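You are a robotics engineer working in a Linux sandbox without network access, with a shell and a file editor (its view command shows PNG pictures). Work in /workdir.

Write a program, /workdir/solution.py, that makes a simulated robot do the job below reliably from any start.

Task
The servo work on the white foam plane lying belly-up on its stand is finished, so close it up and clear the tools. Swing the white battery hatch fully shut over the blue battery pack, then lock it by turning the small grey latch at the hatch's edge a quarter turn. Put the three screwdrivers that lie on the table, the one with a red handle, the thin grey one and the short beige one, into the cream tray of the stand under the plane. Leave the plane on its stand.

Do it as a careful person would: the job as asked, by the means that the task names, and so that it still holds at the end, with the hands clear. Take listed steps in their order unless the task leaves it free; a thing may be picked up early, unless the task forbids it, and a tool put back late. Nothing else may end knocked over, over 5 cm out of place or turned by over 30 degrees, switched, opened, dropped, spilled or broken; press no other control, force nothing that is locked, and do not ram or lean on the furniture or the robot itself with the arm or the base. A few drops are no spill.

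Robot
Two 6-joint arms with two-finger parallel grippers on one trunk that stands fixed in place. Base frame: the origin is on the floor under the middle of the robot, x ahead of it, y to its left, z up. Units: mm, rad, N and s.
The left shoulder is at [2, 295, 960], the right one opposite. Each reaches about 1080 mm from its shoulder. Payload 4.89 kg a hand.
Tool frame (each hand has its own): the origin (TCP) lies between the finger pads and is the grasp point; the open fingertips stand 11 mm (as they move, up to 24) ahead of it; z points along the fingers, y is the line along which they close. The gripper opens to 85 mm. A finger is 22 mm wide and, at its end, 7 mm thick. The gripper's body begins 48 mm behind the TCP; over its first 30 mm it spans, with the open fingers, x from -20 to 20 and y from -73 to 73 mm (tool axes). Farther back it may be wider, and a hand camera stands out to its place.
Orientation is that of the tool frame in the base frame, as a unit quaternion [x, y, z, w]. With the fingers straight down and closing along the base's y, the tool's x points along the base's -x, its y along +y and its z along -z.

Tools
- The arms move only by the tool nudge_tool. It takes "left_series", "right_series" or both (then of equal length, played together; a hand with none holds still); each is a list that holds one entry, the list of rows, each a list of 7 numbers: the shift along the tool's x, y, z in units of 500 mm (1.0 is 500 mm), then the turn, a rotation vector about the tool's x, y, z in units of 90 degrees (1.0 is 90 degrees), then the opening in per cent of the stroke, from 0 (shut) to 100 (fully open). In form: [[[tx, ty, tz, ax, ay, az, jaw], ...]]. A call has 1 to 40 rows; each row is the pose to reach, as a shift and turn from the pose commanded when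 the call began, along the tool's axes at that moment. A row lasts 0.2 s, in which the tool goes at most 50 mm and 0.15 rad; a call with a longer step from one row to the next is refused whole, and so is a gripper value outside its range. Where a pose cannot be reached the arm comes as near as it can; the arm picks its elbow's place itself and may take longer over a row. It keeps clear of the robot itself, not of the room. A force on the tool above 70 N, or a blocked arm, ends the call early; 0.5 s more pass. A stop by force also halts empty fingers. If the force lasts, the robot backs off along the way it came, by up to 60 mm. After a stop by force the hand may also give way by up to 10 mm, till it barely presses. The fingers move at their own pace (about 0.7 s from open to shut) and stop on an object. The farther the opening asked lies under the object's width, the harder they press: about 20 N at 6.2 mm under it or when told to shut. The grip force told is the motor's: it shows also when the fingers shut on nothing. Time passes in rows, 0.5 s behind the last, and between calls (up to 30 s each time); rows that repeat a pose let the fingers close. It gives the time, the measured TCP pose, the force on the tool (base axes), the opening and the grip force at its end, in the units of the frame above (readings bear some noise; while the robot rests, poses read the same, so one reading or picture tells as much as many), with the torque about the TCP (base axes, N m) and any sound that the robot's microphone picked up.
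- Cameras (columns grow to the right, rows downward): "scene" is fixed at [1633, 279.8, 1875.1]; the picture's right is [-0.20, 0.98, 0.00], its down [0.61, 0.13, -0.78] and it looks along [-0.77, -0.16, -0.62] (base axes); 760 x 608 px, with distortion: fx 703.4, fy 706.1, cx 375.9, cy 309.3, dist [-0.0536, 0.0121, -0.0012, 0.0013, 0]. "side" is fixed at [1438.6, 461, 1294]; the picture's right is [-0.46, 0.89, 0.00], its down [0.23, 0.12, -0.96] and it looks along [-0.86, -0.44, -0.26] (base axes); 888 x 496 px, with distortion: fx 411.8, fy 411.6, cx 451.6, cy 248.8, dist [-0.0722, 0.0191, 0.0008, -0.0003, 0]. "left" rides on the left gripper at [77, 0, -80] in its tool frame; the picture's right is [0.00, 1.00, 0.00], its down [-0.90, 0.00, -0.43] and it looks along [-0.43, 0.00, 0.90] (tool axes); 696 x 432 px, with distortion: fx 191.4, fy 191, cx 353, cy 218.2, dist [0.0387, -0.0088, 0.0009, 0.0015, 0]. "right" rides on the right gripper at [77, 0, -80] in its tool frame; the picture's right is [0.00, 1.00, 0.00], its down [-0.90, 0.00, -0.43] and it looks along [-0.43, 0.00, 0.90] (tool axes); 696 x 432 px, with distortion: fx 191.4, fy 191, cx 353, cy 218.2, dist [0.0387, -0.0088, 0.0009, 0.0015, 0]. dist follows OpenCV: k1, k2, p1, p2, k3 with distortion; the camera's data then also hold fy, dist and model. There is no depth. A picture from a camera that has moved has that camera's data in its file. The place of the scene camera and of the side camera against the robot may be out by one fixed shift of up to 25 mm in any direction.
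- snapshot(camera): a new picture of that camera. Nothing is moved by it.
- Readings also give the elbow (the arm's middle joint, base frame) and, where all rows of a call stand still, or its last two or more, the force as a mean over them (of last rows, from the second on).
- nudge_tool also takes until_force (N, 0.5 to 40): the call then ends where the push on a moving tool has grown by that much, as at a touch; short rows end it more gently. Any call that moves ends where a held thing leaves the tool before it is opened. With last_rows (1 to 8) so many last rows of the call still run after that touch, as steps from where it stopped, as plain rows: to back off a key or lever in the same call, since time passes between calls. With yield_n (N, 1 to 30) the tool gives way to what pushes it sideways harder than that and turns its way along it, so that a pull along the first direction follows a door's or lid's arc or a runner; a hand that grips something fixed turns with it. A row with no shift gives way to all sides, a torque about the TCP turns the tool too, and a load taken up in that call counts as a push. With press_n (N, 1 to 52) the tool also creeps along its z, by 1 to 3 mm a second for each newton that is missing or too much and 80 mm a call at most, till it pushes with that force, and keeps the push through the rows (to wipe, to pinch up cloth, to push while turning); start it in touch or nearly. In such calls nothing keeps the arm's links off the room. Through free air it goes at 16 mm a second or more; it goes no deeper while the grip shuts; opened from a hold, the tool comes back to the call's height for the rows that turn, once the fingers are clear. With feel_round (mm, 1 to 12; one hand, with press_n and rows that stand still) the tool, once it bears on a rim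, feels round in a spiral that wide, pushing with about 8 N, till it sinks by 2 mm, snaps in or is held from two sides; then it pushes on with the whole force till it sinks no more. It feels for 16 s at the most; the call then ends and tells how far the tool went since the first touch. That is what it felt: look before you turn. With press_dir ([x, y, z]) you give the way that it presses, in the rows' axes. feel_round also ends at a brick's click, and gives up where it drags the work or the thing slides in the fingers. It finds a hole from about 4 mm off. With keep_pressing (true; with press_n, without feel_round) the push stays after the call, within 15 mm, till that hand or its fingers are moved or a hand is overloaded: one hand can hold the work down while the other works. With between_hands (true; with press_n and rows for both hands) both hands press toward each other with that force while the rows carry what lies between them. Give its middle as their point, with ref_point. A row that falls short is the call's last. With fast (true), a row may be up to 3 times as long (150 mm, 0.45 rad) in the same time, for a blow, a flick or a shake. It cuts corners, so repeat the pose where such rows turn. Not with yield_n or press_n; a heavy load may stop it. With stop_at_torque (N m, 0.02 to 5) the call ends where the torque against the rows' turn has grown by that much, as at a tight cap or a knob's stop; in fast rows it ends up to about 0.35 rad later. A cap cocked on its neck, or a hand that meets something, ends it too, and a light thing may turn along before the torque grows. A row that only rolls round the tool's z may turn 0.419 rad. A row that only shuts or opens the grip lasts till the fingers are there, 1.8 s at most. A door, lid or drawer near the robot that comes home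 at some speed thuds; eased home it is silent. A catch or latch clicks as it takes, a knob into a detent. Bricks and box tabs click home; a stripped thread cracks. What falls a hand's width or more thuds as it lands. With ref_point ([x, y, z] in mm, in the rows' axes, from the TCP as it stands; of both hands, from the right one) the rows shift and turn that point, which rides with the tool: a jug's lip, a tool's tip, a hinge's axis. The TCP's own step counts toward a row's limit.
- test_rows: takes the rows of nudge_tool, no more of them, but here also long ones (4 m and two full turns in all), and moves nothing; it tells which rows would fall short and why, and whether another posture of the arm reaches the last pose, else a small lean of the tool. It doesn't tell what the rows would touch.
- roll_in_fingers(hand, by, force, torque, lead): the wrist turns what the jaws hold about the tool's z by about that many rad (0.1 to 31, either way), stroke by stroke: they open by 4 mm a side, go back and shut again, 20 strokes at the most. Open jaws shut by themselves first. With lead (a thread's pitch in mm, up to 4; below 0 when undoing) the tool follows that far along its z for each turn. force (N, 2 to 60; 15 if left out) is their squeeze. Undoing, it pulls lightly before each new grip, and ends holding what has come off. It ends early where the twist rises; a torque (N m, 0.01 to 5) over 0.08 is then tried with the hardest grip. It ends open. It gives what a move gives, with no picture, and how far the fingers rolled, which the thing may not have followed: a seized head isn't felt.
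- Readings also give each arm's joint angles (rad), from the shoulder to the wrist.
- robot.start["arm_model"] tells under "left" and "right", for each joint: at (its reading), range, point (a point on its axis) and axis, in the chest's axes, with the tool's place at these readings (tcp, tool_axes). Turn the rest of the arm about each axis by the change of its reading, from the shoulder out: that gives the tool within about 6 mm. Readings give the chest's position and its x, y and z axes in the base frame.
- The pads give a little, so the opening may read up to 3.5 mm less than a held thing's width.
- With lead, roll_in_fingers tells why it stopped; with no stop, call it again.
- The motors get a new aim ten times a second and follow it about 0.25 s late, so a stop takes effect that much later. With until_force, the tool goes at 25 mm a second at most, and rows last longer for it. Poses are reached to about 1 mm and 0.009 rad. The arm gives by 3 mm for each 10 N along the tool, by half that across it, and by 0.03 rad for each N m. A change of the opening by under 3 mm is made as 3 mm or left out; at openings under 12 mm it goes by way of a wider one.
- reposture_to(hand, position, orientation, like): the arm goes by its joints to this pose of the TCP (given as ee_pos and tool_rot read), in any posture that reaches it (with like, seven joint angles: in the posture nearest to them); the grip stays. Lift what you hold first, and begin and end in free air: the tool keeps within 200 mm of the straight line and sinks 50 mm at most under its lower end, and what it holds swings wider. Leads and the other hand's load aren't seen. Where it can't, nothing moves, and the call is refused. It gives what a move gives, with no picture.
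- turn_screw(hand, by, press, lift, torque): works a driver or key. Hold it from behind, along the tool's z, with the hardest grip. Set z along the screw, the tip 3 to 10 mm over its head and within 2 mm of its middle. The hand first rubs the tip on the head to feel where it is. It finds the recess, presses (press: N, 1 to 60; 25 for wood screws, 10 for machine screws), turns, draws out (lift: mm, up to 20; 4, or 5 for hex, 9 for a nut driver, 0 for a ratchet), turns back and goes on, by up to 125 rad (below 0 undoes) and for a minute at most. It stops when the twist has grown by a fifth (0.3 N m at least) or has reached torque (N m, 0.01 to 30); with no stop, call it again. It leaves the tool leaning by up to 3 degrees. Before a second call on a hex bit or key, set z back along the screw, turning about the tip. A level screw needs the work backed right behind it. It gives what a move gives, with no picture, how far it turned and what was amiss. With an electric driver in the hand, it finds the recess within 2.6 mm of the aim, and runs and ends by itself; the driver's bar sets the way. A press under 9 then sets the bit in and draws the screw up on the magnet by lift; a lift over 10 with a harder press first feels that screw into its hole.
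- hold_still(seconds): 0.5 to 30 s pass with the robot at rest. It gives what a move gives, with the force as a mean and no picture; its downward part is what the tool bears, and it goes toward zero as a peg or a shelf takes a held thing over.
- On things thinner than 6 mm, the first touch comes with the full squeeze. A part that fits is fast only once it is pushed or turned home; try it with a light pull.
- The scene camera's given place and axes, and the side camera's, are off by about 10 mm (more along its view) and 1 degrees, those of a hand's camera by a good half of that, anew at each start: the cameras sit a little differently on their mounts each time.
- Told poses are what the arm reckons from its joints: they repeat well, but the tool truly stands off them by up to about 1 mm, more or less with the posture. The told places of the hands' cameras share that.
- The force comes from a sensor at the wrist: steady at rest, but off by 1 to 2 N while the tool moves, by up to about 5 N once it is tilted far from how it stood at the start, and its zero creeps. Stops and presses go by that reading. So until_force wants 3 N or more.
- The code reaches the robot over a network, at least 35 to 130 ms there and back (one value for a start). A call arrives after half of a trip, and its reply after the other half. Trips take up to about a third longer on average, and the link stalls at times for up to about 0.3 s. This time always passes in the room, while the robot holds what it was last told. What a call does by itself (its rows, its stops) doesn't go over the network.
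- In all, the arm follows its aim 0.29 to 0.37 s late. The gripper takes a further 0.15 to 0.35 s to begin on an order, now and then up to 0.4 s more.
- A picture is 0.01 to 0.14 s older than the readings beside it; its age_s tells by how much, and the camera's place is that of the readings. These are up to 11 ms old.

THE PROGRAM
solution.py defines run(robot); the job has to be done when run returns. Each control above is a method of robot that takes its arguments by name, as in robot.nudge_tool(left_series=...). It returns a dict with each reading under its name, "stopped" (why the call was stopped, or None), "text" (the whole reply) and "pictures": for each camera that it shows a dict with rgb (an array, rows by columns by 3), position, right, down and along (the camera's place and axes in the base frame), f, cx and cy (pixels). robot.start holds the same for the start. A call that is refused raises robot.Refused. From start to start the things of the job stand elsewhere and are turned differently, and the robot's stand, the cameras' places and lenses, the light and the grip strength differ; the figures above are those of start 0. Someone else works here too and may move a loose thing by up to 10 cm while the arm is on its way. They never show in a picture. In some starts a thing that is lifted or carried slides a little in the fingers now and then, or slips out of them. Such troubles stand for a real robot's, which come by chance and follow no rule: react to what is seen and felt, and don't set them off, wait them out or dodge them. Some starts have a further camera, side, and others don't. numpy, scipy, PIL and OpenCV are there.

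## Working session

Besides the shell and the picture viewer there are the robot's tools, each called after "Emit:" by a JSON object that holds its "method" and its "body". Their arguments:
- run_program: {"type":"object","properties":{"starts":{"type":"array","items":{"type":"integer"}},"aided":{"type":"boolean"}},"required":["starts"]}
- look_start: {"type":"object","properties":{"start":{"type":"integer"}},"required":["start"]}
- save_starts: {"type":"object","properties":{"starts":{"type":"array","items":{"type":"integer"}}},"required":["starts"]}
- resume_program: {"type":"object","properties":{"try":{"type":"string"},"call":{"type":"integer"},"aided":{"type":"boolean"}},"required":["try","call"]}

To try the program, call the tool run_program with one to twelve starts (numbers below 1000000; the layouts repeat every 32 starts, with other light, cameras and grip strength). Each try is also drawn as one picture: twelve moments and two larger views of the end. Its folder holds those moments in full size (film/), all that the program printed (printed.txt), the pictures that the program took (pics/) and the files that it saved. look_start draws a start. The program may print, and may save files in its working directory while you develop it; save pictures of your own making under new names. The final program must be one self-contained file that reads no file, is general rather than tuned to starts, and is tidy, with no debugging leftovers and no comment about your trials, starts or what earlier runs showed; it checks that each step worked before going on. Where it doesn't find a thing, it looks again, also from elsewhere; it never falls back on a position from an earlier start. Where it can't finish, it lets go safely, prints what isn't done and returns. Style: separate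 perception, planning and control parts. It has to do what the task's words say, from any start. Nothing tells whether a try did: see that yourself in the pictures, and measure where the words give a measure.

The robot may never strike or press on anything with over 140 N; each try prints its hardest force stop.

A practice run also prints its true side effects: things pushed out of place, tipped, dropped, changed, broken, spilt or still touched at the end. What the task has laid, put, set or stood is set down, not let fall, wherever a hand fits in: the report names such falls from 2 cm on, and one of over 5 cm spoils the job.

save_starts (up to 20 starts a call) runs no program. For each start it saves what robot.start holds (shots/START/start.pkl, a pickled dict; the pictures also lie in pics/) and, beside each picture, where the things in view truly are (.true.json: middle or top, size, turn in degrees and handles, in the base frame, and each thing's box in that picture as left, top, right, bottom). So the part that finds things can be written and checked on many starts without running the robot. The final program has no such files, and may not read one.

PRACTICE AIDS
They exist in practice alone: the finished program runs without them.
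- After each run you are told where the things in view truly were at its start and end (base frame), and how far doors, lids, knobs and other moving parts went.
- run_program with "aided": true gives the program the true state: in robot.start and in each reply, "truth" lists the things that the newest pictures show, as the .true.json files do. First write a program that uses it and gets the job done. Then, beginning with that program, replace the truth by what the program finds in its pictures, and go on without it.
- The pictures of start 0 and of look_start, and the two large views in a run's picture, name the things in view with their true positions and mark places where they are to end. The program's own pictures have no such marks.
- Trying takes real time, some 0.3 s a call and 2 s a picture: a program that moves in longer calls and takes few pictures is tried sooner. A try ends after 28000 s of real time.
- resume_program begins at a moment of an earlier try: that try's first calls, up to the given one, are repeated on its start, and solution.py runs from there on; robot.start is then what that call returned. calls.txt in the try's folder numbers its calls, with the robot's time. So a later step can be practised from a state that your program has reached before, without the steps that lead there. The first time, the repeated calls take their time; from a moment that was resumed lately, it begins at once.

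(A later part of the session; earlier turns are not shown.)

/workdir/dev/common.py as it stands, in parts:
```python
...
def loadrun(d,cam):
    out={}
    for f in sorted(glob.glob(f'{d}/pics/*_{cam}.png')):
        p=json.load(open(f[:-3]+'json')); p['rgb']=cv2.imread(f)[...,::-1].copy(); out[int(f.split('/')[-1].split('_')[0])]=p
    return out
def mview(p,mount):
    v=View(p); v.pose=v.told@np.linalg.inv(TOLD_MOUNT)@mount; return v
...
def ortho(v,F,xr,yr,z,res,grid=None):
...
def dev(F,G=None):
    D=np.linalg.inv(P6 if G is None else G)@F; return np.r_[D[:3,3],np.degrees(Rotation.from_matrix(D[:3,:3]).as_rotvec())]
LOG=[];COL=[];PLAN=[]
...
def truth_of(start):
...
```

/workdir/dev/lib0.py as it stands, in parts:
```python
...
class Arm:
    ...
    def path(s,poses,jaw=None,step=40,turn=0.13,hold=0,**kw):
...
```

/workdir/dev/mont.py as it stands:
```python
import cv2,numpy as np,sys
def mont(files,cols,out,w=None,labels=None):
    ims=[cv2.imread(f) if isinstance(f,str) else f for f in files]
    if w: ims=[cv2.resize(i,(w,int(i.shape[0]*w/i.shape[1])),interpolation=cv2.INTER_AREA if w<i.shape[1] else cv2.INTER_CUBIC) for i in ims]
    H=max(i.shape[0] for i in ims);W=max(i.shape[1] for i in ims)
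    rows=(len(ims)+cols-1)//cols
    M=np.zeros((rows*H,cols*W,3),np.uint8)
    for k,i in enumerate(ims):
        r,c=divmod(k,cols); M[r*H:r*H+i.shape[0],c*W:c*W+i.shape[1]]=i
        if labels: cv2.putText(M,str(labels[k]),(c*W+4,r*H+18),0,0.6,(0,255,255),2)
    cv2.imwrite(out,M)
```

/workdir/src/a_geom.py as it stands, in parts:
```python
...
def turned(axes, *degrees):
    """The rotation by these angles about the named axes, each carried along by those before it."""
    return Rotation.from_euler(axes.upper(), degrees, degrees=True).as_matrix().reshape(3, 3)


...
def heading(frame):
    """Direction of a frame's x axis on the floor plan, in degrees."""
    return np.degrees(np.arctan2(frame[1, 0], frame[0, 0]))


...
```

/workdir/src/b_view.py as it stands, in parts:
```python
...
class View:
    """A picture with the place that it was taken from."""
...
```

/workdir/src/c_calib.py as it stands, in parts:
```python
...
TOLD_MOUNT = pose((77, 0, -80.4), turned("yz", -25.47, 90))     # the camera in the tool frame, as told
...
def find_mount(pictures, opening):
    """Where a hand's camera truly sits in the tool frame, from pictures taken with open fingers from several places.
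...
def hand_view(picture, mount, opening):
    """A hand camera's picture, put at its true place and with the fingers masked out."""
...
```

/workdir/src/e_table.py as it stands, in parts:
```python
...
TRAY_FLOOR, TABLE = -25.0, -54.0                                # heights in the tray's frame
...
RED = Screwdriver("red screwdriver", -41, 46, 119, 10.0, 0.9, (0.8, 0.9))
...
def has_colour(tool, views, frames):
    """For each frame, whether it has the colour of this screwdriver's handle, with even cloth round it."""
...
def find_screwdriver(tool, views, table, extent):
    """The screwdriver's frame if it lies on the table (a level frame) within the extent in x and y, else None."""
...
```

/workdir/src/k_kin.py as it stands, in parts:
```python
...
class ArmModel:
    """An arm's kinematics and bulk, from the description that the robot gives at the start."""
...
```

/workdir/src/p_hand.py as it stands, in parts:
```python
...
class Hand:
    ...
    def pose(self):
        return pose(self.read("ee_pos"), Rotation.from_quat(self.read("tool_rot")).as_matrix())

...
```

Emit:
{"method": "run_program", "body": {"starts": [60,37,39,40,32,33]}}

```text
start 60: the program ran to its end; ended at 222 s after 106 calls; force stops 0; side effects: none; picture: runs/010_start60/film.png
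truly, at the start (base frame, mm): battery hatch middle [721.0, -140.0, 1166.0], turned to 80.0 degrees (shut 0.0, open 165.0); hatch latch middle [650.0, -86.0, 1131.0], turned to 90.0 degrees (shut 0.0, open 90.0); flat screwdriver middle [856.0, 330.0, 770.0], turned 140.0 degrees; parts tray middle [741.0, -72.0, 797.0], turned 168.0 degrees; fine screwdriver middle [716.0, 232.0, 768.0], turned 135.0 degrees; pocket screwdriver middle [640.0, 166.0, 766.0], turned 135.0 degrees; left main wheel middle [603.0, -210.0, 1194.0], turned to -0.2 degrees (shut 0.0, open 360.0); elevator link adjuster middle [246.0, -55.0, 1092.0], turned to 360.0 degrees (shut 0.0, open 1080.0); elevator middle [209.0, -11.0, 1068.0], turned to 3.0 degrees (shut 0.0, open 30.0); rudder link adjuster middle [255.0, 10.0, 1033.0], turned to -360.0 degrees (shut 0.0, open 1080.0); right main wheel middle [646.0, 38.0, 1200.0], turned to -0.2 degrees (shut 0.0, open 360.0); foam trainer plane middle [589.0, -76.0, 1037.0], turned 170.0 degrees; battery strap middle [692.0, -115.0, 1086.0], its own corners [[696.0, -130.0, 1064.0], [680.0, -127.0, 1065.0], [688.0, -88.0, 1090.0], [704.0, -91.0, 1089.0]], 79% lying open; battery pack middle [694.0, -108.0, 1074.0], turned 170.0 degrees
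truly, at the end (base frame, mm): battery hatch middle [726.0, -100.0, 1121.0], turned to -0.0 degrees (shut 0.0, open 165.0); hatch latch middle [652.0, -90.0, 1131.0], turned to 0.2 degrees (shut 0.0, open 90.0); flat screwdriver middle [682.0, -1.0, 798.0], turned -101.0 degrees; parts tray middle [740.0, -71.0, 797.0], turned 169.0 degrees; fine screwdriver middle [732.0, -9.0, 797.0], turned -100.0 degrees; pocket screwdriver middle [711.0, 15.0, 795.0], turned -97.0 degrees; left main wheel middle [603.0, -210.0, 1193.0], turned to -0.1 degrees (shut 0.0, open 360.0); right main wheel middle [646.0, 38.0, 1200.0], turned to -0.0 degrees (shut 0.0, open 360.0); elevator trim slider middle [942.0, 111.0, 815.0], slid to 0.0 (shut -9.0, open 9.0); foam trainer plane middle [589.0, -76.0, 1037.0], turned 170.0 degrees; elevator stick middle [960.0, 80.0, 831.0], turned to -0.0 degrees (shut 0.0, open 25.0); servo tester knob middle [890.0, 390.0, 785.0], turned to -120.0 degrees (shut -120.0, open 120.0); battery pack middle [694.0, -108.0, 1074.0], turned 170.0 degrees; servo horn middle [849.0, 424.0, 788.0], turned to -45.0 degrees (shut 0.0, open 60.0); transmitter power switch middle [984.0, 124.0, 814.0], slid to 11.0 (shut 0.0, open 11.0); battery strap middle [692.0, -115.0, 1086.0], its own corners [[696.0, -130.0, 1064.0], [680.0, -127.0, 1065.0], [688.0, -88.0, 1090.0], [704.0, -91.0, 1089.0]], 79% lying open
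truly, parts that move: battery hatch turns from 0 (shut) to 165 (open) degrees: 80 at the start, -0 to 80 on the way, -0 at the end; hatch latch turns from 0 (shut) to 90 (open) degrees: 90 at the start, 0.2 to 90 on the way, 0.2 at the end; left main wheel turns from 0 (shut) to 360 (open) degrees: -0.2 at the start, -0.2 to -0.1 on the way, -0.1 at the end; elevator link adjuster turns from 0 (shut) to 1080 (open) degrees: 360 at the start, 360 to 360 on the way, 360 at the end; elevator turns from 0 (shut) to 30 (open) degrees: 3 at the start, 3 to 3.4 on the way, 3.4 at the end; rudder link adjuster turns from 0 (shut) to 1080 (open) degrees: -360 at the start, -360 to -360 on the way, -360 at the end; right main wheel turns from 0 (shut) to 360 (open) degrees: -0.2 at the start, -0.2 to -0 on the way, -0 at the end; nose wheel turns from 0 (shut) to 360 (open) degrees: -0.2 at the start, -0.2 to -0.1 on the way, -0.1 at the end
The hatch is shut and locked, and the three screwdrivers lie in the tray.

start 37: the program ran to its end; ended at 213 s after 107 calls; force stops 0; side effects: none; picture: runs/010_start37/film.png
truly, at the start (base frame, mm): battery hatch middle [721.0, -140.0, 1166.0], turned to 80.0 degrees (shut 0.0, open 165.0); hatch latch middle [650.0, -86.0, 1131.0], turned to 90.0 degrees (shut 0.0, open 90.0); flat screwdriver middle [839.0, 259.0, 770.0], turned -8.0 degrees; parts tray middle [741.0, -72.0, 797.0], turned 168.0 degrees; fine screwdriver middle [716.0, 232.0, 768.0], turned 135.0 degrees; pocket screwdriver middle [640.0, 166.0, 766.0], turned 135.0 degrees; elevator link adjuster middle [246.0, -55.0, 1092.0], turned to 360.0 degrees (shut 0.0, open 1080.0); left main wheel middle [603.0, -210.0, 1194.0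], turned to -0.2 degrees (shut 0.0, open 360.0); elevator middle [209.0, -11.0, 1068.0], turned to 3.0 degrees (shut 0.0, open 30.0); right main wheel middle [646.0, 38.0, 1200.0], turned to -0.2 degrees (shut 0.0, open 360.0); rudder link adjuster middle [255.0, 10.0, 1033.0], turned to -360.0 degrees (shut 0.0, open 1080.0); foam trainer plane middle [589.0, -76.0, 1037.0], turned 170.0 degrees; rudder middle [181.0, -3.0, 976.0], turned to -3.0 degrees (shut 0.0, open 35.0); battery strap middle [692.0, -115.0, 1086.0], its own corners [[696.0, -130.0, 1064.0], [680.0, -127.0, 1065.0], [688.0, -88.0, 1090.0], [704.0, -91.0, 1089.0]], 79% lying open; battery pack middle [694.0, -108.0, 1074.0], turned 170.0 degrees
truly, at the end (base frame, mm): battery hatch middle [727.0, -100.0, 1121.0], turned to -0.0 degrees (shut 0.0, open 165.0); hatch latch middle [653.0, -90.0, 1131.0], turned to 0.9 degrees (shut 0.0, open 90.0); flat screwdriver middle [676.0, 1.0, 798.0], turned -102.0 degrees; parts tray middle [739.0, -70.0, 797.0], turned 169.0 degrees; fine screwdriver middle [727.0, -8.0, 797.0], turned -102.0 degrees; pocket screwdriver middle [707.0, 16.0, 795.0], turned -99.0 degrees; left main wheel middle [603.0, -211.0, 1193.0], turned to -0.1 degrees (shut 0.0, open 360.0); right main wheel middle [647.0, 38.0, 1200.0], turned to -0.0 degrees (shut 0.0, open 360.0); elevator trim slider middle [942.0, 111.0, 815.0], slid to 0.0 (shut -9.0, open 9.0); foam trainer plane middle [589.0, -76.0, 1037.0], turned 170.0 degrees; elevator stick middle [960.0, 80.0, 831.0], turned to -0.0 degrees (shut 0.0, open 25.0); servo tester knob middle [890.0, 390.0, 785.0], turned to -120.0 degrees (shut -120.0, open 120.0); servo horn middle [849.0, 424.0, 788.0], turned to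 -45.0 degrees (shut 0.0, open 60.0); transmitter power switch middle [984.0, 124.0, 814.0], slid to 11.0 (shut 0.0, open 11.0); servo tester middle [884.0, 396.0, 773.0], turned 135.0 degrees; aileron gimbal middle [960.0, 80.0, 802.0], turned to 0.0 degrees (shut 0.0, open 25.0)
truly, parts that move: battery hatch turns from 0 (shut) to 165 (open) degrees: 80 at the start, -0 to 80 on the way, -0 at the end; hatch latch turns from 0 (shut) to 90 (open) degrees: 90 at the start, 0.9 to 90 on the way, 0.9 at the end; elevator link adjuster turns from 0 (shut) to 1080 (open) degrees: 360 at the start, 360 to 360 on the way, 360 at the end; left main wheel turns from 0 (shut) to 360 (open) degrees: -0.2 at the start, -0.2 to -0.1 on the way, -0.1 at the end; elevator turns from 0 (shut) to 30 (open) degrees: 3 at the start, 3 to 3.4 on the way, 3.4 at the end; right main wheel turns from 0 (shut) to 360 (open) degrees: -0.2 at the start, -0.2 to -0 on the way, -0 at the end; rudder link adjuster turns from 0 (shut) to 1080 (open) degrees: -360 at the start, -360 to -360 on the way, -360 at the end; rudder turns from 0 (shut) to 35 (open) degrees: -3 at the start, -3 to -3 on the way, -3 at the end
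The hatch is shut and locked, and the three screwdrivers lie in the tray.

start 39: the program ran to its end; ended at 206 s after 105 calls; force stops 0; side effects: none; picture: runs/010_start39/film.png
truly, at the start (base frame, mm): battery hatch middle [686.0, -105.0, 1166.0], turned to 80.0 degrees (shut 0.0, open 165.0); hatch latch middle [615.0, -51.0, 1131.0], turned to 90.0 degrees (shut 0.0, open 90.0); flat screwdriver middle [774.0, 302.0, 770.0], turned -12.0 degrees; parts tray middle [705.0, -36.0, 797.0], turned 168.0 degrees; fine screwdriver middle [681.0, 267.0, 768.0], turned 135.0 degrees; pocket screwdriver middle [605.0, 202.0, 766.0], turned 135.0 degrees; left main wheel middle [567.0, -175.0, 1194.0], turned to -0.2 degrees (shut 0.0, open 360.0); elevator link adjuster middle [211.0, -20.0, 1092.0], turned to 360.0 degrees (shut 0.0, open 1080.0); right main wheel middle [611.0, 73.0, 1200.0], turned to -0.2 degrees (shut 0.0, open 360.0); rudder link adjuster middle [219.0, 45.0, 1033.0], turned to -360.0 degrees (shut 0.0, open 1080.0); elevator middle [173.0, 25.0, 1068.0], turned to 3.0 degrees (shut 0.0, open 30.0); foam trainer plane middle [554.0, -41.0, 1037.0], turned 170.0 degrees; battery strap middle [656.0, -80.0, 1086.0], its own corners [[661.0, -94.0, 1064.0], [645.0, -92.0, 1065.0], [653.0, -53.0, 1090.0], [669.0, -56.0, 1089.0]], 79% lying open; battery pack middle [659.0, -72.0, 1074.0], turned 170.0 degrees; rudder middle [146.0, 33.0, 976.0], turned to -3.0 degrees (shut 0.0, open 35.0); battery lead middle [732.0, -85.0, 1089.0]
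truly, at the end (base frame, mm): battery hatch middle [691.0, -65.0, 1121.0], turned to -0.0 degrees (shut 0.0, open 165.0); hatch latch middle [617.0, -54.0, 1131.0], turned to 0.1 degrees (shut 0.0, open 90.0); flat screwdriver middle [646.0, 35.0, 798.0], turned -101.0 degrees; parts tray middle [703.0, -35.0, 797.0], turned 169.0 degrees; fine screwdriver middle [694.0, 28.0, 797.0], turned -102.0 degrees; pocket screwdriver middle [675.0, 51.0, 795.0], turned -101.0 degrees; left main wheel middle [567.0, -175.0, 1193.0], turned to -0.1 degrees (shut 0.0, open 360.0); right main wheel middle [611.0, 73.0, 1200.0], turned to -0.0 degrees (shut 0.0, open 360.0); elevator trim slider middle [907.0, 146.0, 815.0], slid to 0.0 (shut -9.0, open 9.0); foam trainer plane middle [553.0, -41.0, 1037.0], turned 170.0 degrees; elevator stick middle [925.0, 115.0, 831.0], turned to -0.0 degrees (shut 0.0, open 25.0); servo tester knob middle [855.0, 425.0, 785.0], turned to -120.0 degrees (shut -120.0, open 120.0); servo horn middle [813.0, 459.0, 788.0], turned to -45.0 degrees (shut 0.0, open 60.0); transmitter power switch middle [949.0, 159.0, 814.0], slid to 11.0 (shut 0.0, open 11.0); servo tester middle [849.0, 431.0, 773.0], turned 135.0 degrees; aileron gimbal middle [925.0, 115.0, 802.0], turned to 0.0 degrees (shut 0.0, open 25.0)
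truly, parts that move: battery hatch turns from 0 (shut) to 165 (open) degrees: 80 at the start, -0 to 80 on the way, -0 at the end; hatch latch turns from 0 (shut) to 90 (open) degrees: 90 at the start, 0.1 to 90 on the way, 0.1 at the end; left main wheel turns from 0 (shut) to 360 (open) degrees: -0.2 at the start, -0.2 to -0.1 on the way, -0.1 at the end; elevator link adjuster turns from 0 (shut) to 1080 (open) degrees: 360 at the start, 360 to 360 on the way, 360 at the end; right main wheel turns from 0 (shut) to 360 (open) degrees: -0.2 at the start, -0.2 to -0 on the way, -0 at the end; rudder link adjuster turns from 0 (shut) to 1080 (open) degrees: -360 at the start, -360 to -360 on the way, -360 at the end; elevator turns from 0 (shut) to 30 (open) degrees: 3 at the start, 3 to 3.4 on the way, 3.4 at the end; rudder turns from 0 (shut) to 35 (open) degrees: -3 at the start, -3 to -3 on the way, -3 at the end
The hatch is shut and locked, and the three screwdrivers lie in the tray.

start 40: the program ran to its end; ended at 201 s after 98 calls; force stops 0; side effects: none; picture: runs/010_start40/film.png
truly, at the start (base frame, mm): battery hatch middle [686.0, -105.0, 1166.0], turned to 80.0 degrees (shut 0.0, open 165.0); hatch latch middle [615.0, -51.0, 1131.0], turned to 90.0 degrees (shut 0.0, open 90.0); flat screwdriver middle [717.0, 370.0, 770.0], turned 170.0 degrees; parts tray middle [705.0, -36.0, 797.0], turned 168.0 degrees; fine screwdriver middle [681.0, 267.0, 768.0], turned 135.0 degrees; pocket screwdriver middle [605.0, 202.0, 766.0], turned 135.0 degrees; left main wheel middle [567.0, -175.0, 1194.0], turned to -0.2 degrees (shut 0.0, open 360.0); elevator link adjuster middle [211.0, -20.0, 1092.0], turned to 360.0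 degrees (shut 0.0, open 1080.0); right main wheel middle [611.0, 73.0, 1200.0], turned to -0.2 degrees (shut 0.0, open 360.0); elevator middle [173.0, 25.0, 1068.0], turned to 3.0 degrees (shut 0.0, open 30.0); rudder link adjuster middle [219.0, 45.0, 1033.0], turned to -360.0 degrees (shut 0.0, open 1080.0); foam trainer plane middle [554.0, -41.0, 1037.0], turned 170.0 degrees; battery strap middle [656.0, -80.0, 1086.0], its own corners [[661.0, -94.0, 1064.0], [645.0, -92.0, 1065.0], [653.0, -53.0, 1090.0], [669.0, -56.0, 1089.0]], 79% lying open; battery pack middle [659.0, -72.0, 1074.0], turned 170.0 degrees; battery lead middle [732.0, -85.0, 1089.0]; rudder middle [146.0, 33.0, 976.0], turned to -3.0 degrees (shut 0.0, open 35.0)
truly, at the end (base frame, mm): battery hatch middle [691.0, -65.0, 1121.0], turned to -0.0 degrees (shut 0.0, open 165.0); hatch latch middle [617.0, -54.0, 1131.0], turned to 0.3 degrees (shut 0.0, open 90.0); flat screwdriver middle [717.0, 370.0, 770.0], turned 169.0 degrees; parts tray middle [705.0, -36.0, 797.0], turned 168.0 degrees; fine screwdriver middle [692.0, 27.0, 797.0], turned -102.0 degrees; pocket screwdriver middle [667.0, 52.0, 795.0], turned -102.0 degrees; left main wheel middle [567.0, -175.0, 1193.0], turned to -0.1 degrees (shut 0.0, open 360.0); right main wheel middle [611.0, 73.0, 1200.0], turned to -0.1 degrees (shut 0.0, open 360.0); elevator trim slider middle [907.0, 146.0, 815.0], slid to 0.0 (shut -9.0, open 9.0); foam trainer plane middle [554.0, -41.0, 1037.0], turned 170.0 degrees; elevator stick middle [925.0, 115.0, 831.0], turned to -0.0 degrees (shut 0.0, open 25.0); servo tester knob middle [855.0, 425.0, 785.0], turned to -120.0 degrees (shut -120.0, open 120.0); servo horn middle [813.0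, 459.0, 788.0], turned to -45.0 degrees (shut 0.0, open 60.0); transmitter power switch middle [949.0, 159.0, 814.0], slid to 11.0 (shut 0.0, open 11.0); servo tester middle [849.0, 431.0, 773.0], turned 135.0 degrees; aileron gimbal middle [925.0, 115.0, 802.0], turned to 0.0 degrees (shut 0.0, open 25.0)
truly, parts that move: battery hatch turns from 0 (shut) to 165 (open) degrees: 80 at the start, -0 to 80 on the way, -0 at the end; hatch latch turns from 0 (shut) to 90 (open) degrees: 90 at the start, 0.3 to 90 on the way, 0.3 at the end; left main wheel turns from 0 (shut) to 360 (open) degrees: -0.2 at the start, -0.2 to -0.1 on the way, -0.1 at the end; elevator link adjuster turns from 0 (shut) to 1080 (open) degrees: 360 at the start, 360 to 360 on the way, 360 at the end; right main wheel turns from 0 (shut) to 360 (open) degrees: -0.2 at the start, -0.2 to -0.1 on the way, -0.1 at the end; elevator turns from 0 (shut) to 30 (open) degrees: 3 at the start, 3 to 3.4 on the way, 3.4 at the end; rudder link adjuster turns from 0 (shut) to 1080 (open) degrees: -360 at the start, -360 to -360 on the way, -360 at the end; rudder turns from 0 (shut) to 35 (open) degrees: -3 at the start, -3 to -3 on the way, -3 at the end
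Not done: putting the red screwdriver into the tray: the arm has no free way with it
Not done: letting go: the left arm has no free way

start 32: the program ran to its end; ended at 234 s after 117 calls; force stops 0; side effects: none; picture: runs/010_start32/film.png
truly, at the start (base frame, mm): battery hatch middle [721.0, -140.0, 1166.0], turned to 80.0 degrees (shut 0.0, open 165.0); hatch latch middle [650.0, -86.0, 1131.0], turned to 90.0 degrees (shut 0.0, open 90.0); flat screwdriver middle [758.0, 361.0, 770.0], turned 117.0 degrees; parts tray middle [741.0, -72.0, 797.0], turned 168.0 degrees; fine screwdriver middle [716.0, 232.0, 768.0], turned 135.0 degrees; pocket screwdriver middle [640.0, 166.0, 766.0], turned 135.0 degrees; elevator link adjuster middle [246.0, -55.0, 1092.0], turned to 360.0 degrees (shut 0.0, open 1080.0); right main wheel middle [646.0, 38.0, 1200.0], turned to -0.2 degrees (shut 0.0, open 360.0); elevator middle [209.0, -11.0, 1068.0], turned to 3.0 degrees (shut 0.0, open 30.0); rudder middle [181.0, -3.0, 976.0], turned to -3.0 degrees (shut 0.0, open 35.0)
truly, at the end (base frame, mm): battery hatch middle [726.0, -100.0, 1121.0], turned to -0.0 degrees (shut 0.0, open 165.0); hatch latch middle [652.0, -90.0, 1131.0], turned to 0.3 degrees (shut 0.0, open 90.0); flat screwdriver middle [676.0, -1.0, 798.0], turned -101.0 degrees; parts tray middle [739.0, -71.0, 797.0], turned 169.0 degrees; fine screwdriver middle [727.0, -8.0, 797.0], turned -102.0 degrees; pocket screwdriver middle [602.0, 99.0, 766.0], turned 136.0 degrees; left main wheel middle [603.0, -210.0, 1193.0], turned to -0.1 degrees (shut 0.0, open 360.0); right main wheel middle [646.0, 38.0, 1200.0], turned to -0.1 degrees (shut 0.0, open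 360.0); elevator trim slider middle [942.0, 111.0, 815.0], slid to 0.0 (shut -9.0, open 9.0); foam trainer plane middle [589.0, -76.0, 1037.0], turned 170.0 degrees; elevator stick middle [960.0, 80.0, 831.0], turned to -0.0 degrees (shut 0.0, open 25.0); battery pack middle [694.0, -108.0, 1074.0], turned 170.0 degrees; servo tester knob middle [890.0, 390.0, 785.0], turned to -120.0 degrees (shut -120.0, open 120.0); servo horn middle [849.0, 424.0, 788.0], turned to -45.0 degrees (shut 0.0, open 60.0); transmitter power switch middle [984.0, 124.0, 814.0], slid to 11.0 (shut 0.0, open 11.0); battery strap middle [692.0, -115.0, 1085.0], its own corners [[696.0, -130.0, 1064.0], [680.0, -127.0, 1065.0], [688.0, -88.0, 1090.0], [704.0, -91.0, 1089.0]], 79% lying open
truly, parts that move: battery hatch turns from 0 (shut) to 165 (open) degrees: 80 at the start, -0 to 80 on the way, -0 at the end; hatch latch turns from 0 (shut) to 90 (open) degrees: 90 at the start, 0.3 to 90 on the way, 0.3 at the end; elevator link adjuster turns from 0 (shut) to 1080 (open) degrees: 360 at the start, 360 to 360 on the way, 360 at the end; right main wheel turns from 0 (shut) to 360 (open) degrees: -0.2 at the start, -0.2 to -0.1 on the way, -0.1 at the end; elevator turns from 0 (shut) to 30 (open) degrees: 3 at the start, 3 to 3.4 on the way, 3.4 at the end; rudder turns from 0 (shut) to 35 (open) degrees: -3 at the start, -3 to -3 on the way, -3 at the end; left main wheel turns from 0 (shut) to 360 (open) degrees: -0.2 at the start, -0.2 to -0.1 on the way, -0.1 at the end; nose wheel turns from 0 (shut) to 360 (open) degrees: -0.2 at the start, -0.2 to -0.1 on the way, -0.1 at the end
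Not done: putting the short beige screwdriver into the tray: the left arm has no free way

start 33: the program ran to its end; ended at 236 s after 124 calls; force stops 0; side effects: none; picture: runs/010_start33/film.png
truly, at the start (base frame, mm): battery hatch middle [721.0, -140.0, 1166.0], turned to 80.0 degrees (shut 0.0, open 165.0); hatch latch middle [650.0, -86.0, 1131.0], turned to 90.0 degrees (shut 0.0, open 90.0); flat screwdriver middle [776.0, 322.0, 770.0], turned -54.0 degrees; parts tray middle [741.0, -72.0, 797.0], turned 168.0 degrees; fine screwdriver middle [716.0, 232.0, 768.0], turned 135.0 degrees; pocket screwdriver middle [640.0, 166.0, 766.0], turned 135.0 degrees; elevator link adjuster middle [246.0, -55.0, 1092.0], turned to 360.0 degrees (shut 0.0, open 1080.0); right main wheel middle [646.0, 38.0, 1200.0], turned to -0.2 degrees (shut 0.0, open 360.0); elevator middle [209.0, -11.0, 1068.0], turned to 3.0 degrees (shut 0.0, open 30.0); rudder middle [181.0, -3.0, 976.0], turned to -3.0 degrees (shut 0.0, open 35.0)
truly, at the end (base frame, mm): battery hatch middle [726.0, -101.0, 1121.0], turned to -0.0 degrees (shut 0.0, open 165.0); hatch latch middle [652.0, -90.0, 1131.0], turned to 0.1 degrees (shut 0.0, open 90.0); flat screwdriver middle [679.0, -1.0, 798.0], turned -101.0 degrees; parts tray middle [738.0, -71.0, 797.0], turned 169.0 degrees; fine screwdriver middle [732.0, -10.0, 797.0], turned -100.0 degrees; pocket screwdriver middle [710.0, 18.0, 795.0], turned -101.0 degrees; left main wheel middle [602.0, -211.0, 1192.0], turned to -0.1 degrees (shut 0.0, open 360.0); right main wheel middle [645.0, 37.0, 1200.0], turned to -0.1 degrees (shut 0.0, open 360.0); elevator trim slider middle [942.0,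 111.0, 815.0], slid to 0.0 (shut -9.0, open 9.0); foam trainer plane middle [588.0, -76.0, 1037.0], turned 170.0 degrees; elevator stick middle [960.0, 80.0, 831.0], turned to -0.0 degrees (shut 0.0, open 25.0); battery pack middle [694.0, -108.0, 1074.0], turned 170.0 degrees; servo tester knob middle [890.0, 390.0, 785.0], turned to -120.0 degrees (shut -120.0, open 120.0); servo horn middle [849.0, 424.0, 788.0], turned to -45.0 degrees (shut 0.0, open 60.0); transmitter power switch middle [984.0, 124.0, 814.0], slid to 11.0 (shut 0.0, open 11.0); battery strap middle [691.0, -115.0, 1085.0], its own corners [[696.0, -130.0, 1064.0], [680.0, -127.0, 1064.0], [688.0, -88.0, 1090.0], [703.0, -91.0, 1089.0]], 78% lying open
truly, parts that move: battery hatch turns from 0 (shut) to 165 (open) degrees: 80 at the start, -0 to 80 on the way, -0 at the end; hatch latch turns from 0 (shut) to 90 (open) degrees: 90 at the start, 0.1 to 90 on the way, 0.1 at the end; elevator link adjuster turns from 0 (shut) to 1080 (open) degrees: 360 at the start, 360 to 360 on the way, 360 at the end; right main wheel turns from 0 (shut) to 360 (open) degrees: -0.2 at the start, -0.2 to -0.1 on the way, -0.1 at the end; elevator turns from 0 (shut) to 30 (open) degrees: 3 at the start, 3 to 3.4 on the way, 3.4 at the end; rudder turns from 0 (shut) to 35 (open) degrees: -3 at the start, -3 to -3 on the way, -3 at the end; left main wheel turns from 0 (shut) to 360 (open) degrees: -0.2 at the start, -0.2 to -0.1 on the way, -0.1 at the end; nose wheel turns from 0 (shut) to 360 (open) degrees: -0.2 at the start, -0.2 to -0.2 on the way, -0.2 at the end
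The hatch is shut and locked, and the three screwdrivers lie in the tray.
```

```bash
cd /workdir; ls runs/010_start40; for s in 40 32 33; do echo == $s; sed -n '/^tray/,$p' runs/010_start$s/notes.txt | cut -c1-140 | grep -v -e '^tray again' -e '^grip' | sed '/plan grey/,$d'; done
```

```text
calls.txt
film
film.png
notes.txt
pics
printed.txt
snaps.txt
solution.py
== 40
tray [704.7 -36.5 813.6 yaw -11.5] 0.76 [72.0 -2.2 -70.7 yaw 89.8]
plan beige [621.2 183.5 765.6 yaw 134.2] [0 15 0 0 18.00 18.00]
seen beige [621.6 183.6 765.6 yaw 135.9]
touch True [-0.7 0.1 0.6 yaw -0.1] t=96.8 F=[0.6, -0.3, 1.1] open=28.9/0.2 stop= 17 (left): FELT; the co 
leg  [-120.0 195.8 40.8 yaw 147.6] t=102.6 F=[0.2, 0.0, -0.5] open=14.1/35.4 stop=None 
leg  [-59.3 280.5 41.6 yaw -90.2] t=107.7 F=[0.0, -0.8, 0.1] open=14.1/35.5 stop=None 
leg  [-48.8 109.1 41.0 yaw -90.3] t=110.7 F=[-0.5, -0.1, 0.2] open=14.1/36.2 stop=None 
laid True [-0.1 0.2 -1.7 yaw -0.2] 1.58 t=117.2 F=[0.1, -0.8, 1.3] open=14.1/35.8 stop= 23 (left): FELT; the co 
in tray beige [-53.3 101.3 -18.5 yaw -87.5] 0.94 [0.94] [0.94]
plan red [755.5 362.3 771.4 yaw 170.0] [180 -5 0 -4 18.00 18.00]
seen red [754.8 363.1 771.4 yaw 169.1]
touch True [-0.4 0.1 3.9 yaw 0.3] t=146.5 F=[0.2, 0.0, 1.4] open=36.1/0.0 stop= 18 (left): FELT; the co 
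== 32
tray [738.1 -72.6 815.5 yaw -12.1] 0.77 [76.4 1.8 -74.8 yaw 90.4]
plan beige [657.1 148.0 767.5 yaw 134.2] [0 15 0 0 18.00 18.00]
seen beige [657.4 147.2 767.5 yaw 135.4]
touch True [0.6 -0.2 2.8 yaw 0.2] t=94.3 F=[-0.3, -0.5, 1.0] open=28.8/0.1 stop= 17 (left): FELT; the co 
plan beige [618.9 82.2 767.7 yaw 135.1] [0 20 0 0 8.27 8.27]
plan red [777.9 324.1 771.2 yaw 117.9] [180 -5 0 -4 18.00 18.00]
seen red None
plan red [777.6 324.5 771.2 yaw 118.0] [180 -5 0 -4 18.00 18.00]
seen red [776.0 326.4 771.2 yaw 118.0]
touch True [-0.2 0.0 3.2 yaw 0.1] t=155.3 F=[-0.4, -0.1, 0.2] open=36.3/0.1 stop= 18 (left): FELT; the co 
leg  [-45.7 396.4 42.4 yaw -49.8] t=160.7 F=[0.0, 0.4, -0.5] open=21.9/19.6 stop=None 
leg  [-59.6 280.3 42.2 yaw 90.6] t=168.2 F=[-0.3, -0.2, -0.3] open=21.9/19.4 stop=None 
leg  [-74.6 96.9 42.8 yaw 90.1] t=171.2 F=[0.1, -0.2, -0.5] open=21.9/19.8 stop=None 
laid True [-0.5 0.7 0.3 yaw -0.3] -0.32 t=177.9 F=[0.5, -0.3, 1.3] open=21.9/20.4 stop= 24 (left): FELT; the co 
in tray red [-75.7 95.7 -15.0 yaw -90.2] 0.87 [0.93] [0.87]
== 33
tray [742.3 -70.1 812.4 yaw -11.1] 0.66 [80.1 -3.3 -83.4 yaw 89.5]
plan beige [657.7 149.1 764.4 yaw 134.7] [0 15 0 0 18.00 18.00]
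seen beige [657.4 149.3 764.4 yaw 134.7]
touch True [0.3 -0.1 0.2 yaw -0.5] t=90.0 F=[-1.2, 0.5, 1.4] open=28.9/0.1 stop= 16 (left): FELT; the co 
plan beige [617.0 191.7 767.2 yaw 134.9] [180 0 0 0 18.00 18.00]
seen beige [616.1 191.7 767.2 yaw 136.2]
touch True [-0.2 0.4 3.4 yaw 0.1] t=122.5 F=[0.4, 0.3, 1.2] open=28.9/0.1 stop= 19 (left): FELT; the co 
leg  [-174.5 232.3 41.8 yaw -32.3] t=128.0 F=[0.1, 0.5, -1.0] open=14.0/27.1 stop=None 
leg  [-59.5 280.5 42.9 yaw 89.8] t=136.0 F=[0.0, 0.1, -0.5] open=14.0/27.1 stop=None 
leg  [-48.5 103.5 41.7 yaw 89.9] t=138.7 F=[0.0, 0.1, -0.4] open=14.0/27.0 stop=None 
laid True [0.5 0.8 0.2 yaw 0.1] -0.22 t=145.1 F=[-0.1, 0.1, 0.9] open=14.0/27.1 stop= 23 (left): FELT; the co 
in tray beige [-49.2 103.8 -18.5 yaw -88.1] 0.86 [0.86] [0.86]
plan red [751.8 353.6 770.3 yaw -54.0] [180 -5 0 0 18.00 18.00]
seen red [752.8 352.8 770.3 yaw -53.1]
touch True [0.1 -0.1 3.2 yaw -0.2] t=163.5 F=[0.7, 0.2, 0.4] open=36.4/0.1 stop= 18 (left): FELT; the co 
leg  [-72.8 417.7 42.4 yaw 138.2] t=168.9 F=[0.4, 0.4, -1.0] open=21.6/26.6 stop=None 
leg  [-59.7 280.7 43.5 yaw 90.1] t=172.5 F=[0.6, 0.4, -0.4] open=21.6/26.8 stop=None 
leg  [-75.4 96.3 42.2 yaw 90.1] t=175.5 F=[0.6, 0.4, -1.0] open=21.6/27.1 stop=None 
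laid True [0.3 -0.0 0.5 yaw -0.1] -0.53 t=181.8 F=[0.4, 0.3, 0.4] open=21.6/27.1 stop= 23 (left): FELT; the co 
in tray red [-75.1 99.5 -15.0 yaw -89.3] 0.69 [0.89] [0.69]
```

```bash
cd /workdir && python3 - <<'E'
import sys; sys.path.insert(0,'dev')
from common import *
st=pickle.load(open('shots/8/start.pkl','rb')); arm=ArmModel(st,'left'); print(arm.low,arm.high,arm.rest)
R=loadrun('runs/010_start32','left'); ks=sorted(R)[1:]; print(ks)
mount,_=find_mount([R[k] for k in ks[:4]],85); T=truth_of(32)['tray']
for k in ks[4:12]:
    v=View(R[k]); t=np.linalg.inv(T)@v.told@np.linalg.inv(TOLD_MOUNT); print(k,np.round(t[:3,3]),round(heading(t)),end='; ')
mont([ortho(mview(R[ks[i]],mount),T,(-340,330),(40,520),-50,0.8,grid=50) for i in (5,8)],2,'out/a.png')
E
```

```text
[-2.91 -1.6   0.3  -1.09 -2.91 -2.99] [2.91 1.89 2.8  4.7  2.91 2.99] [ 0.39 -0.17  1.26  1.09  1.57  0.39]
[51, 53, 56, 58, 61, 72, 75, 77, 80, 85, 88, 90, 92, 95, 98, 106, 109, 111, 119, 122, 130, 132, 135, 143, 145]
61 [-122.  195.   61.] 146; 72 [-50. 248. 143.] 90; 75 [-60. 299. 151.] 135; 77 [-59. 329. 173.] 179; 80 [-39. 299. 252.] 90; 85 [-42. 393.  60.] -50; 88 [-51. 248. 142.] 89; 90 [-59. 299. 152.] 134; 
```

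View /workdir/out/a.png

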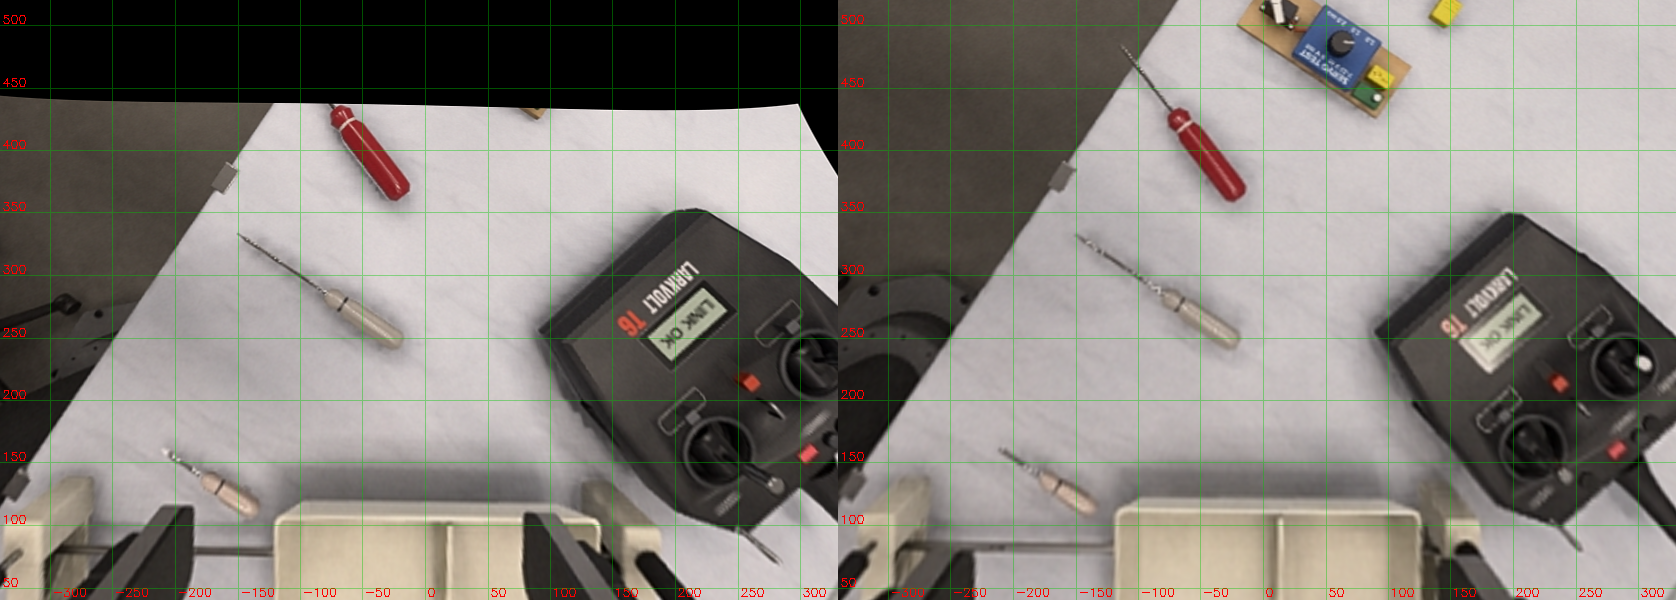

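```bash
cd /workdir && cat > dev/t.py <<'E'
from common import *
s=32
R=loadrun(f'runs/010_start{s}','left'); ks=sorted(R)[1:]
mount,fit=find_mount([R[k] for k in ks[:4]],85); tr=truth_of(s)
T=pose((738.1,-72.6,815.7),turned('z',-12.1))@pose((0,0,TABLE))
ims=[]
for k in (85,98):
    views=[hand_view(R[k],mount,85)]
    LOG.clear()
    f=find_screwdriver(RED,views,T,((-200,120),(230,550)))
    print(f is not None)
    for l in LOG[:3]: print(dev(l[1],tr[RED]),l[2],has_colour(RED,views,l[1][None]))
    im=views[0].rgb[...,::-1].astype(np.uint8).copy(); im[views[0].clear==0]//=2; ims.append(im)
mont(ims,2,'out/a.png')
E
python3 dev/t.py
```

```text
False
[-0.61 -0.55  1.7   0.    0.    0.83] [0.88 0.84 0.86 0.77 0.32] [ True]
[  3.23   0.1    1.7    0.     0.   178.34] [0.82 0.87 0.71 0.84 0.05] [ True]
[  42.93 -131.2     1.7     0.      0.    109.33] [0.66 0.12 0.13 0.62 0.  ] [ True]
True
[-0.86 -0.34  1.7   0.    0.    1.07] [0.87 0.85 0.85 0.74 0.42] [ True]
[  3.18   0.23   1.7    0.     0.   178.19] [0.83 0.87 0.73 0.84 0.03] [ True]
[  42.6  -130.81    1.7     0.      0.    109.67] [0.66 0.11 0.15 0.62 0.02] [ True]
```

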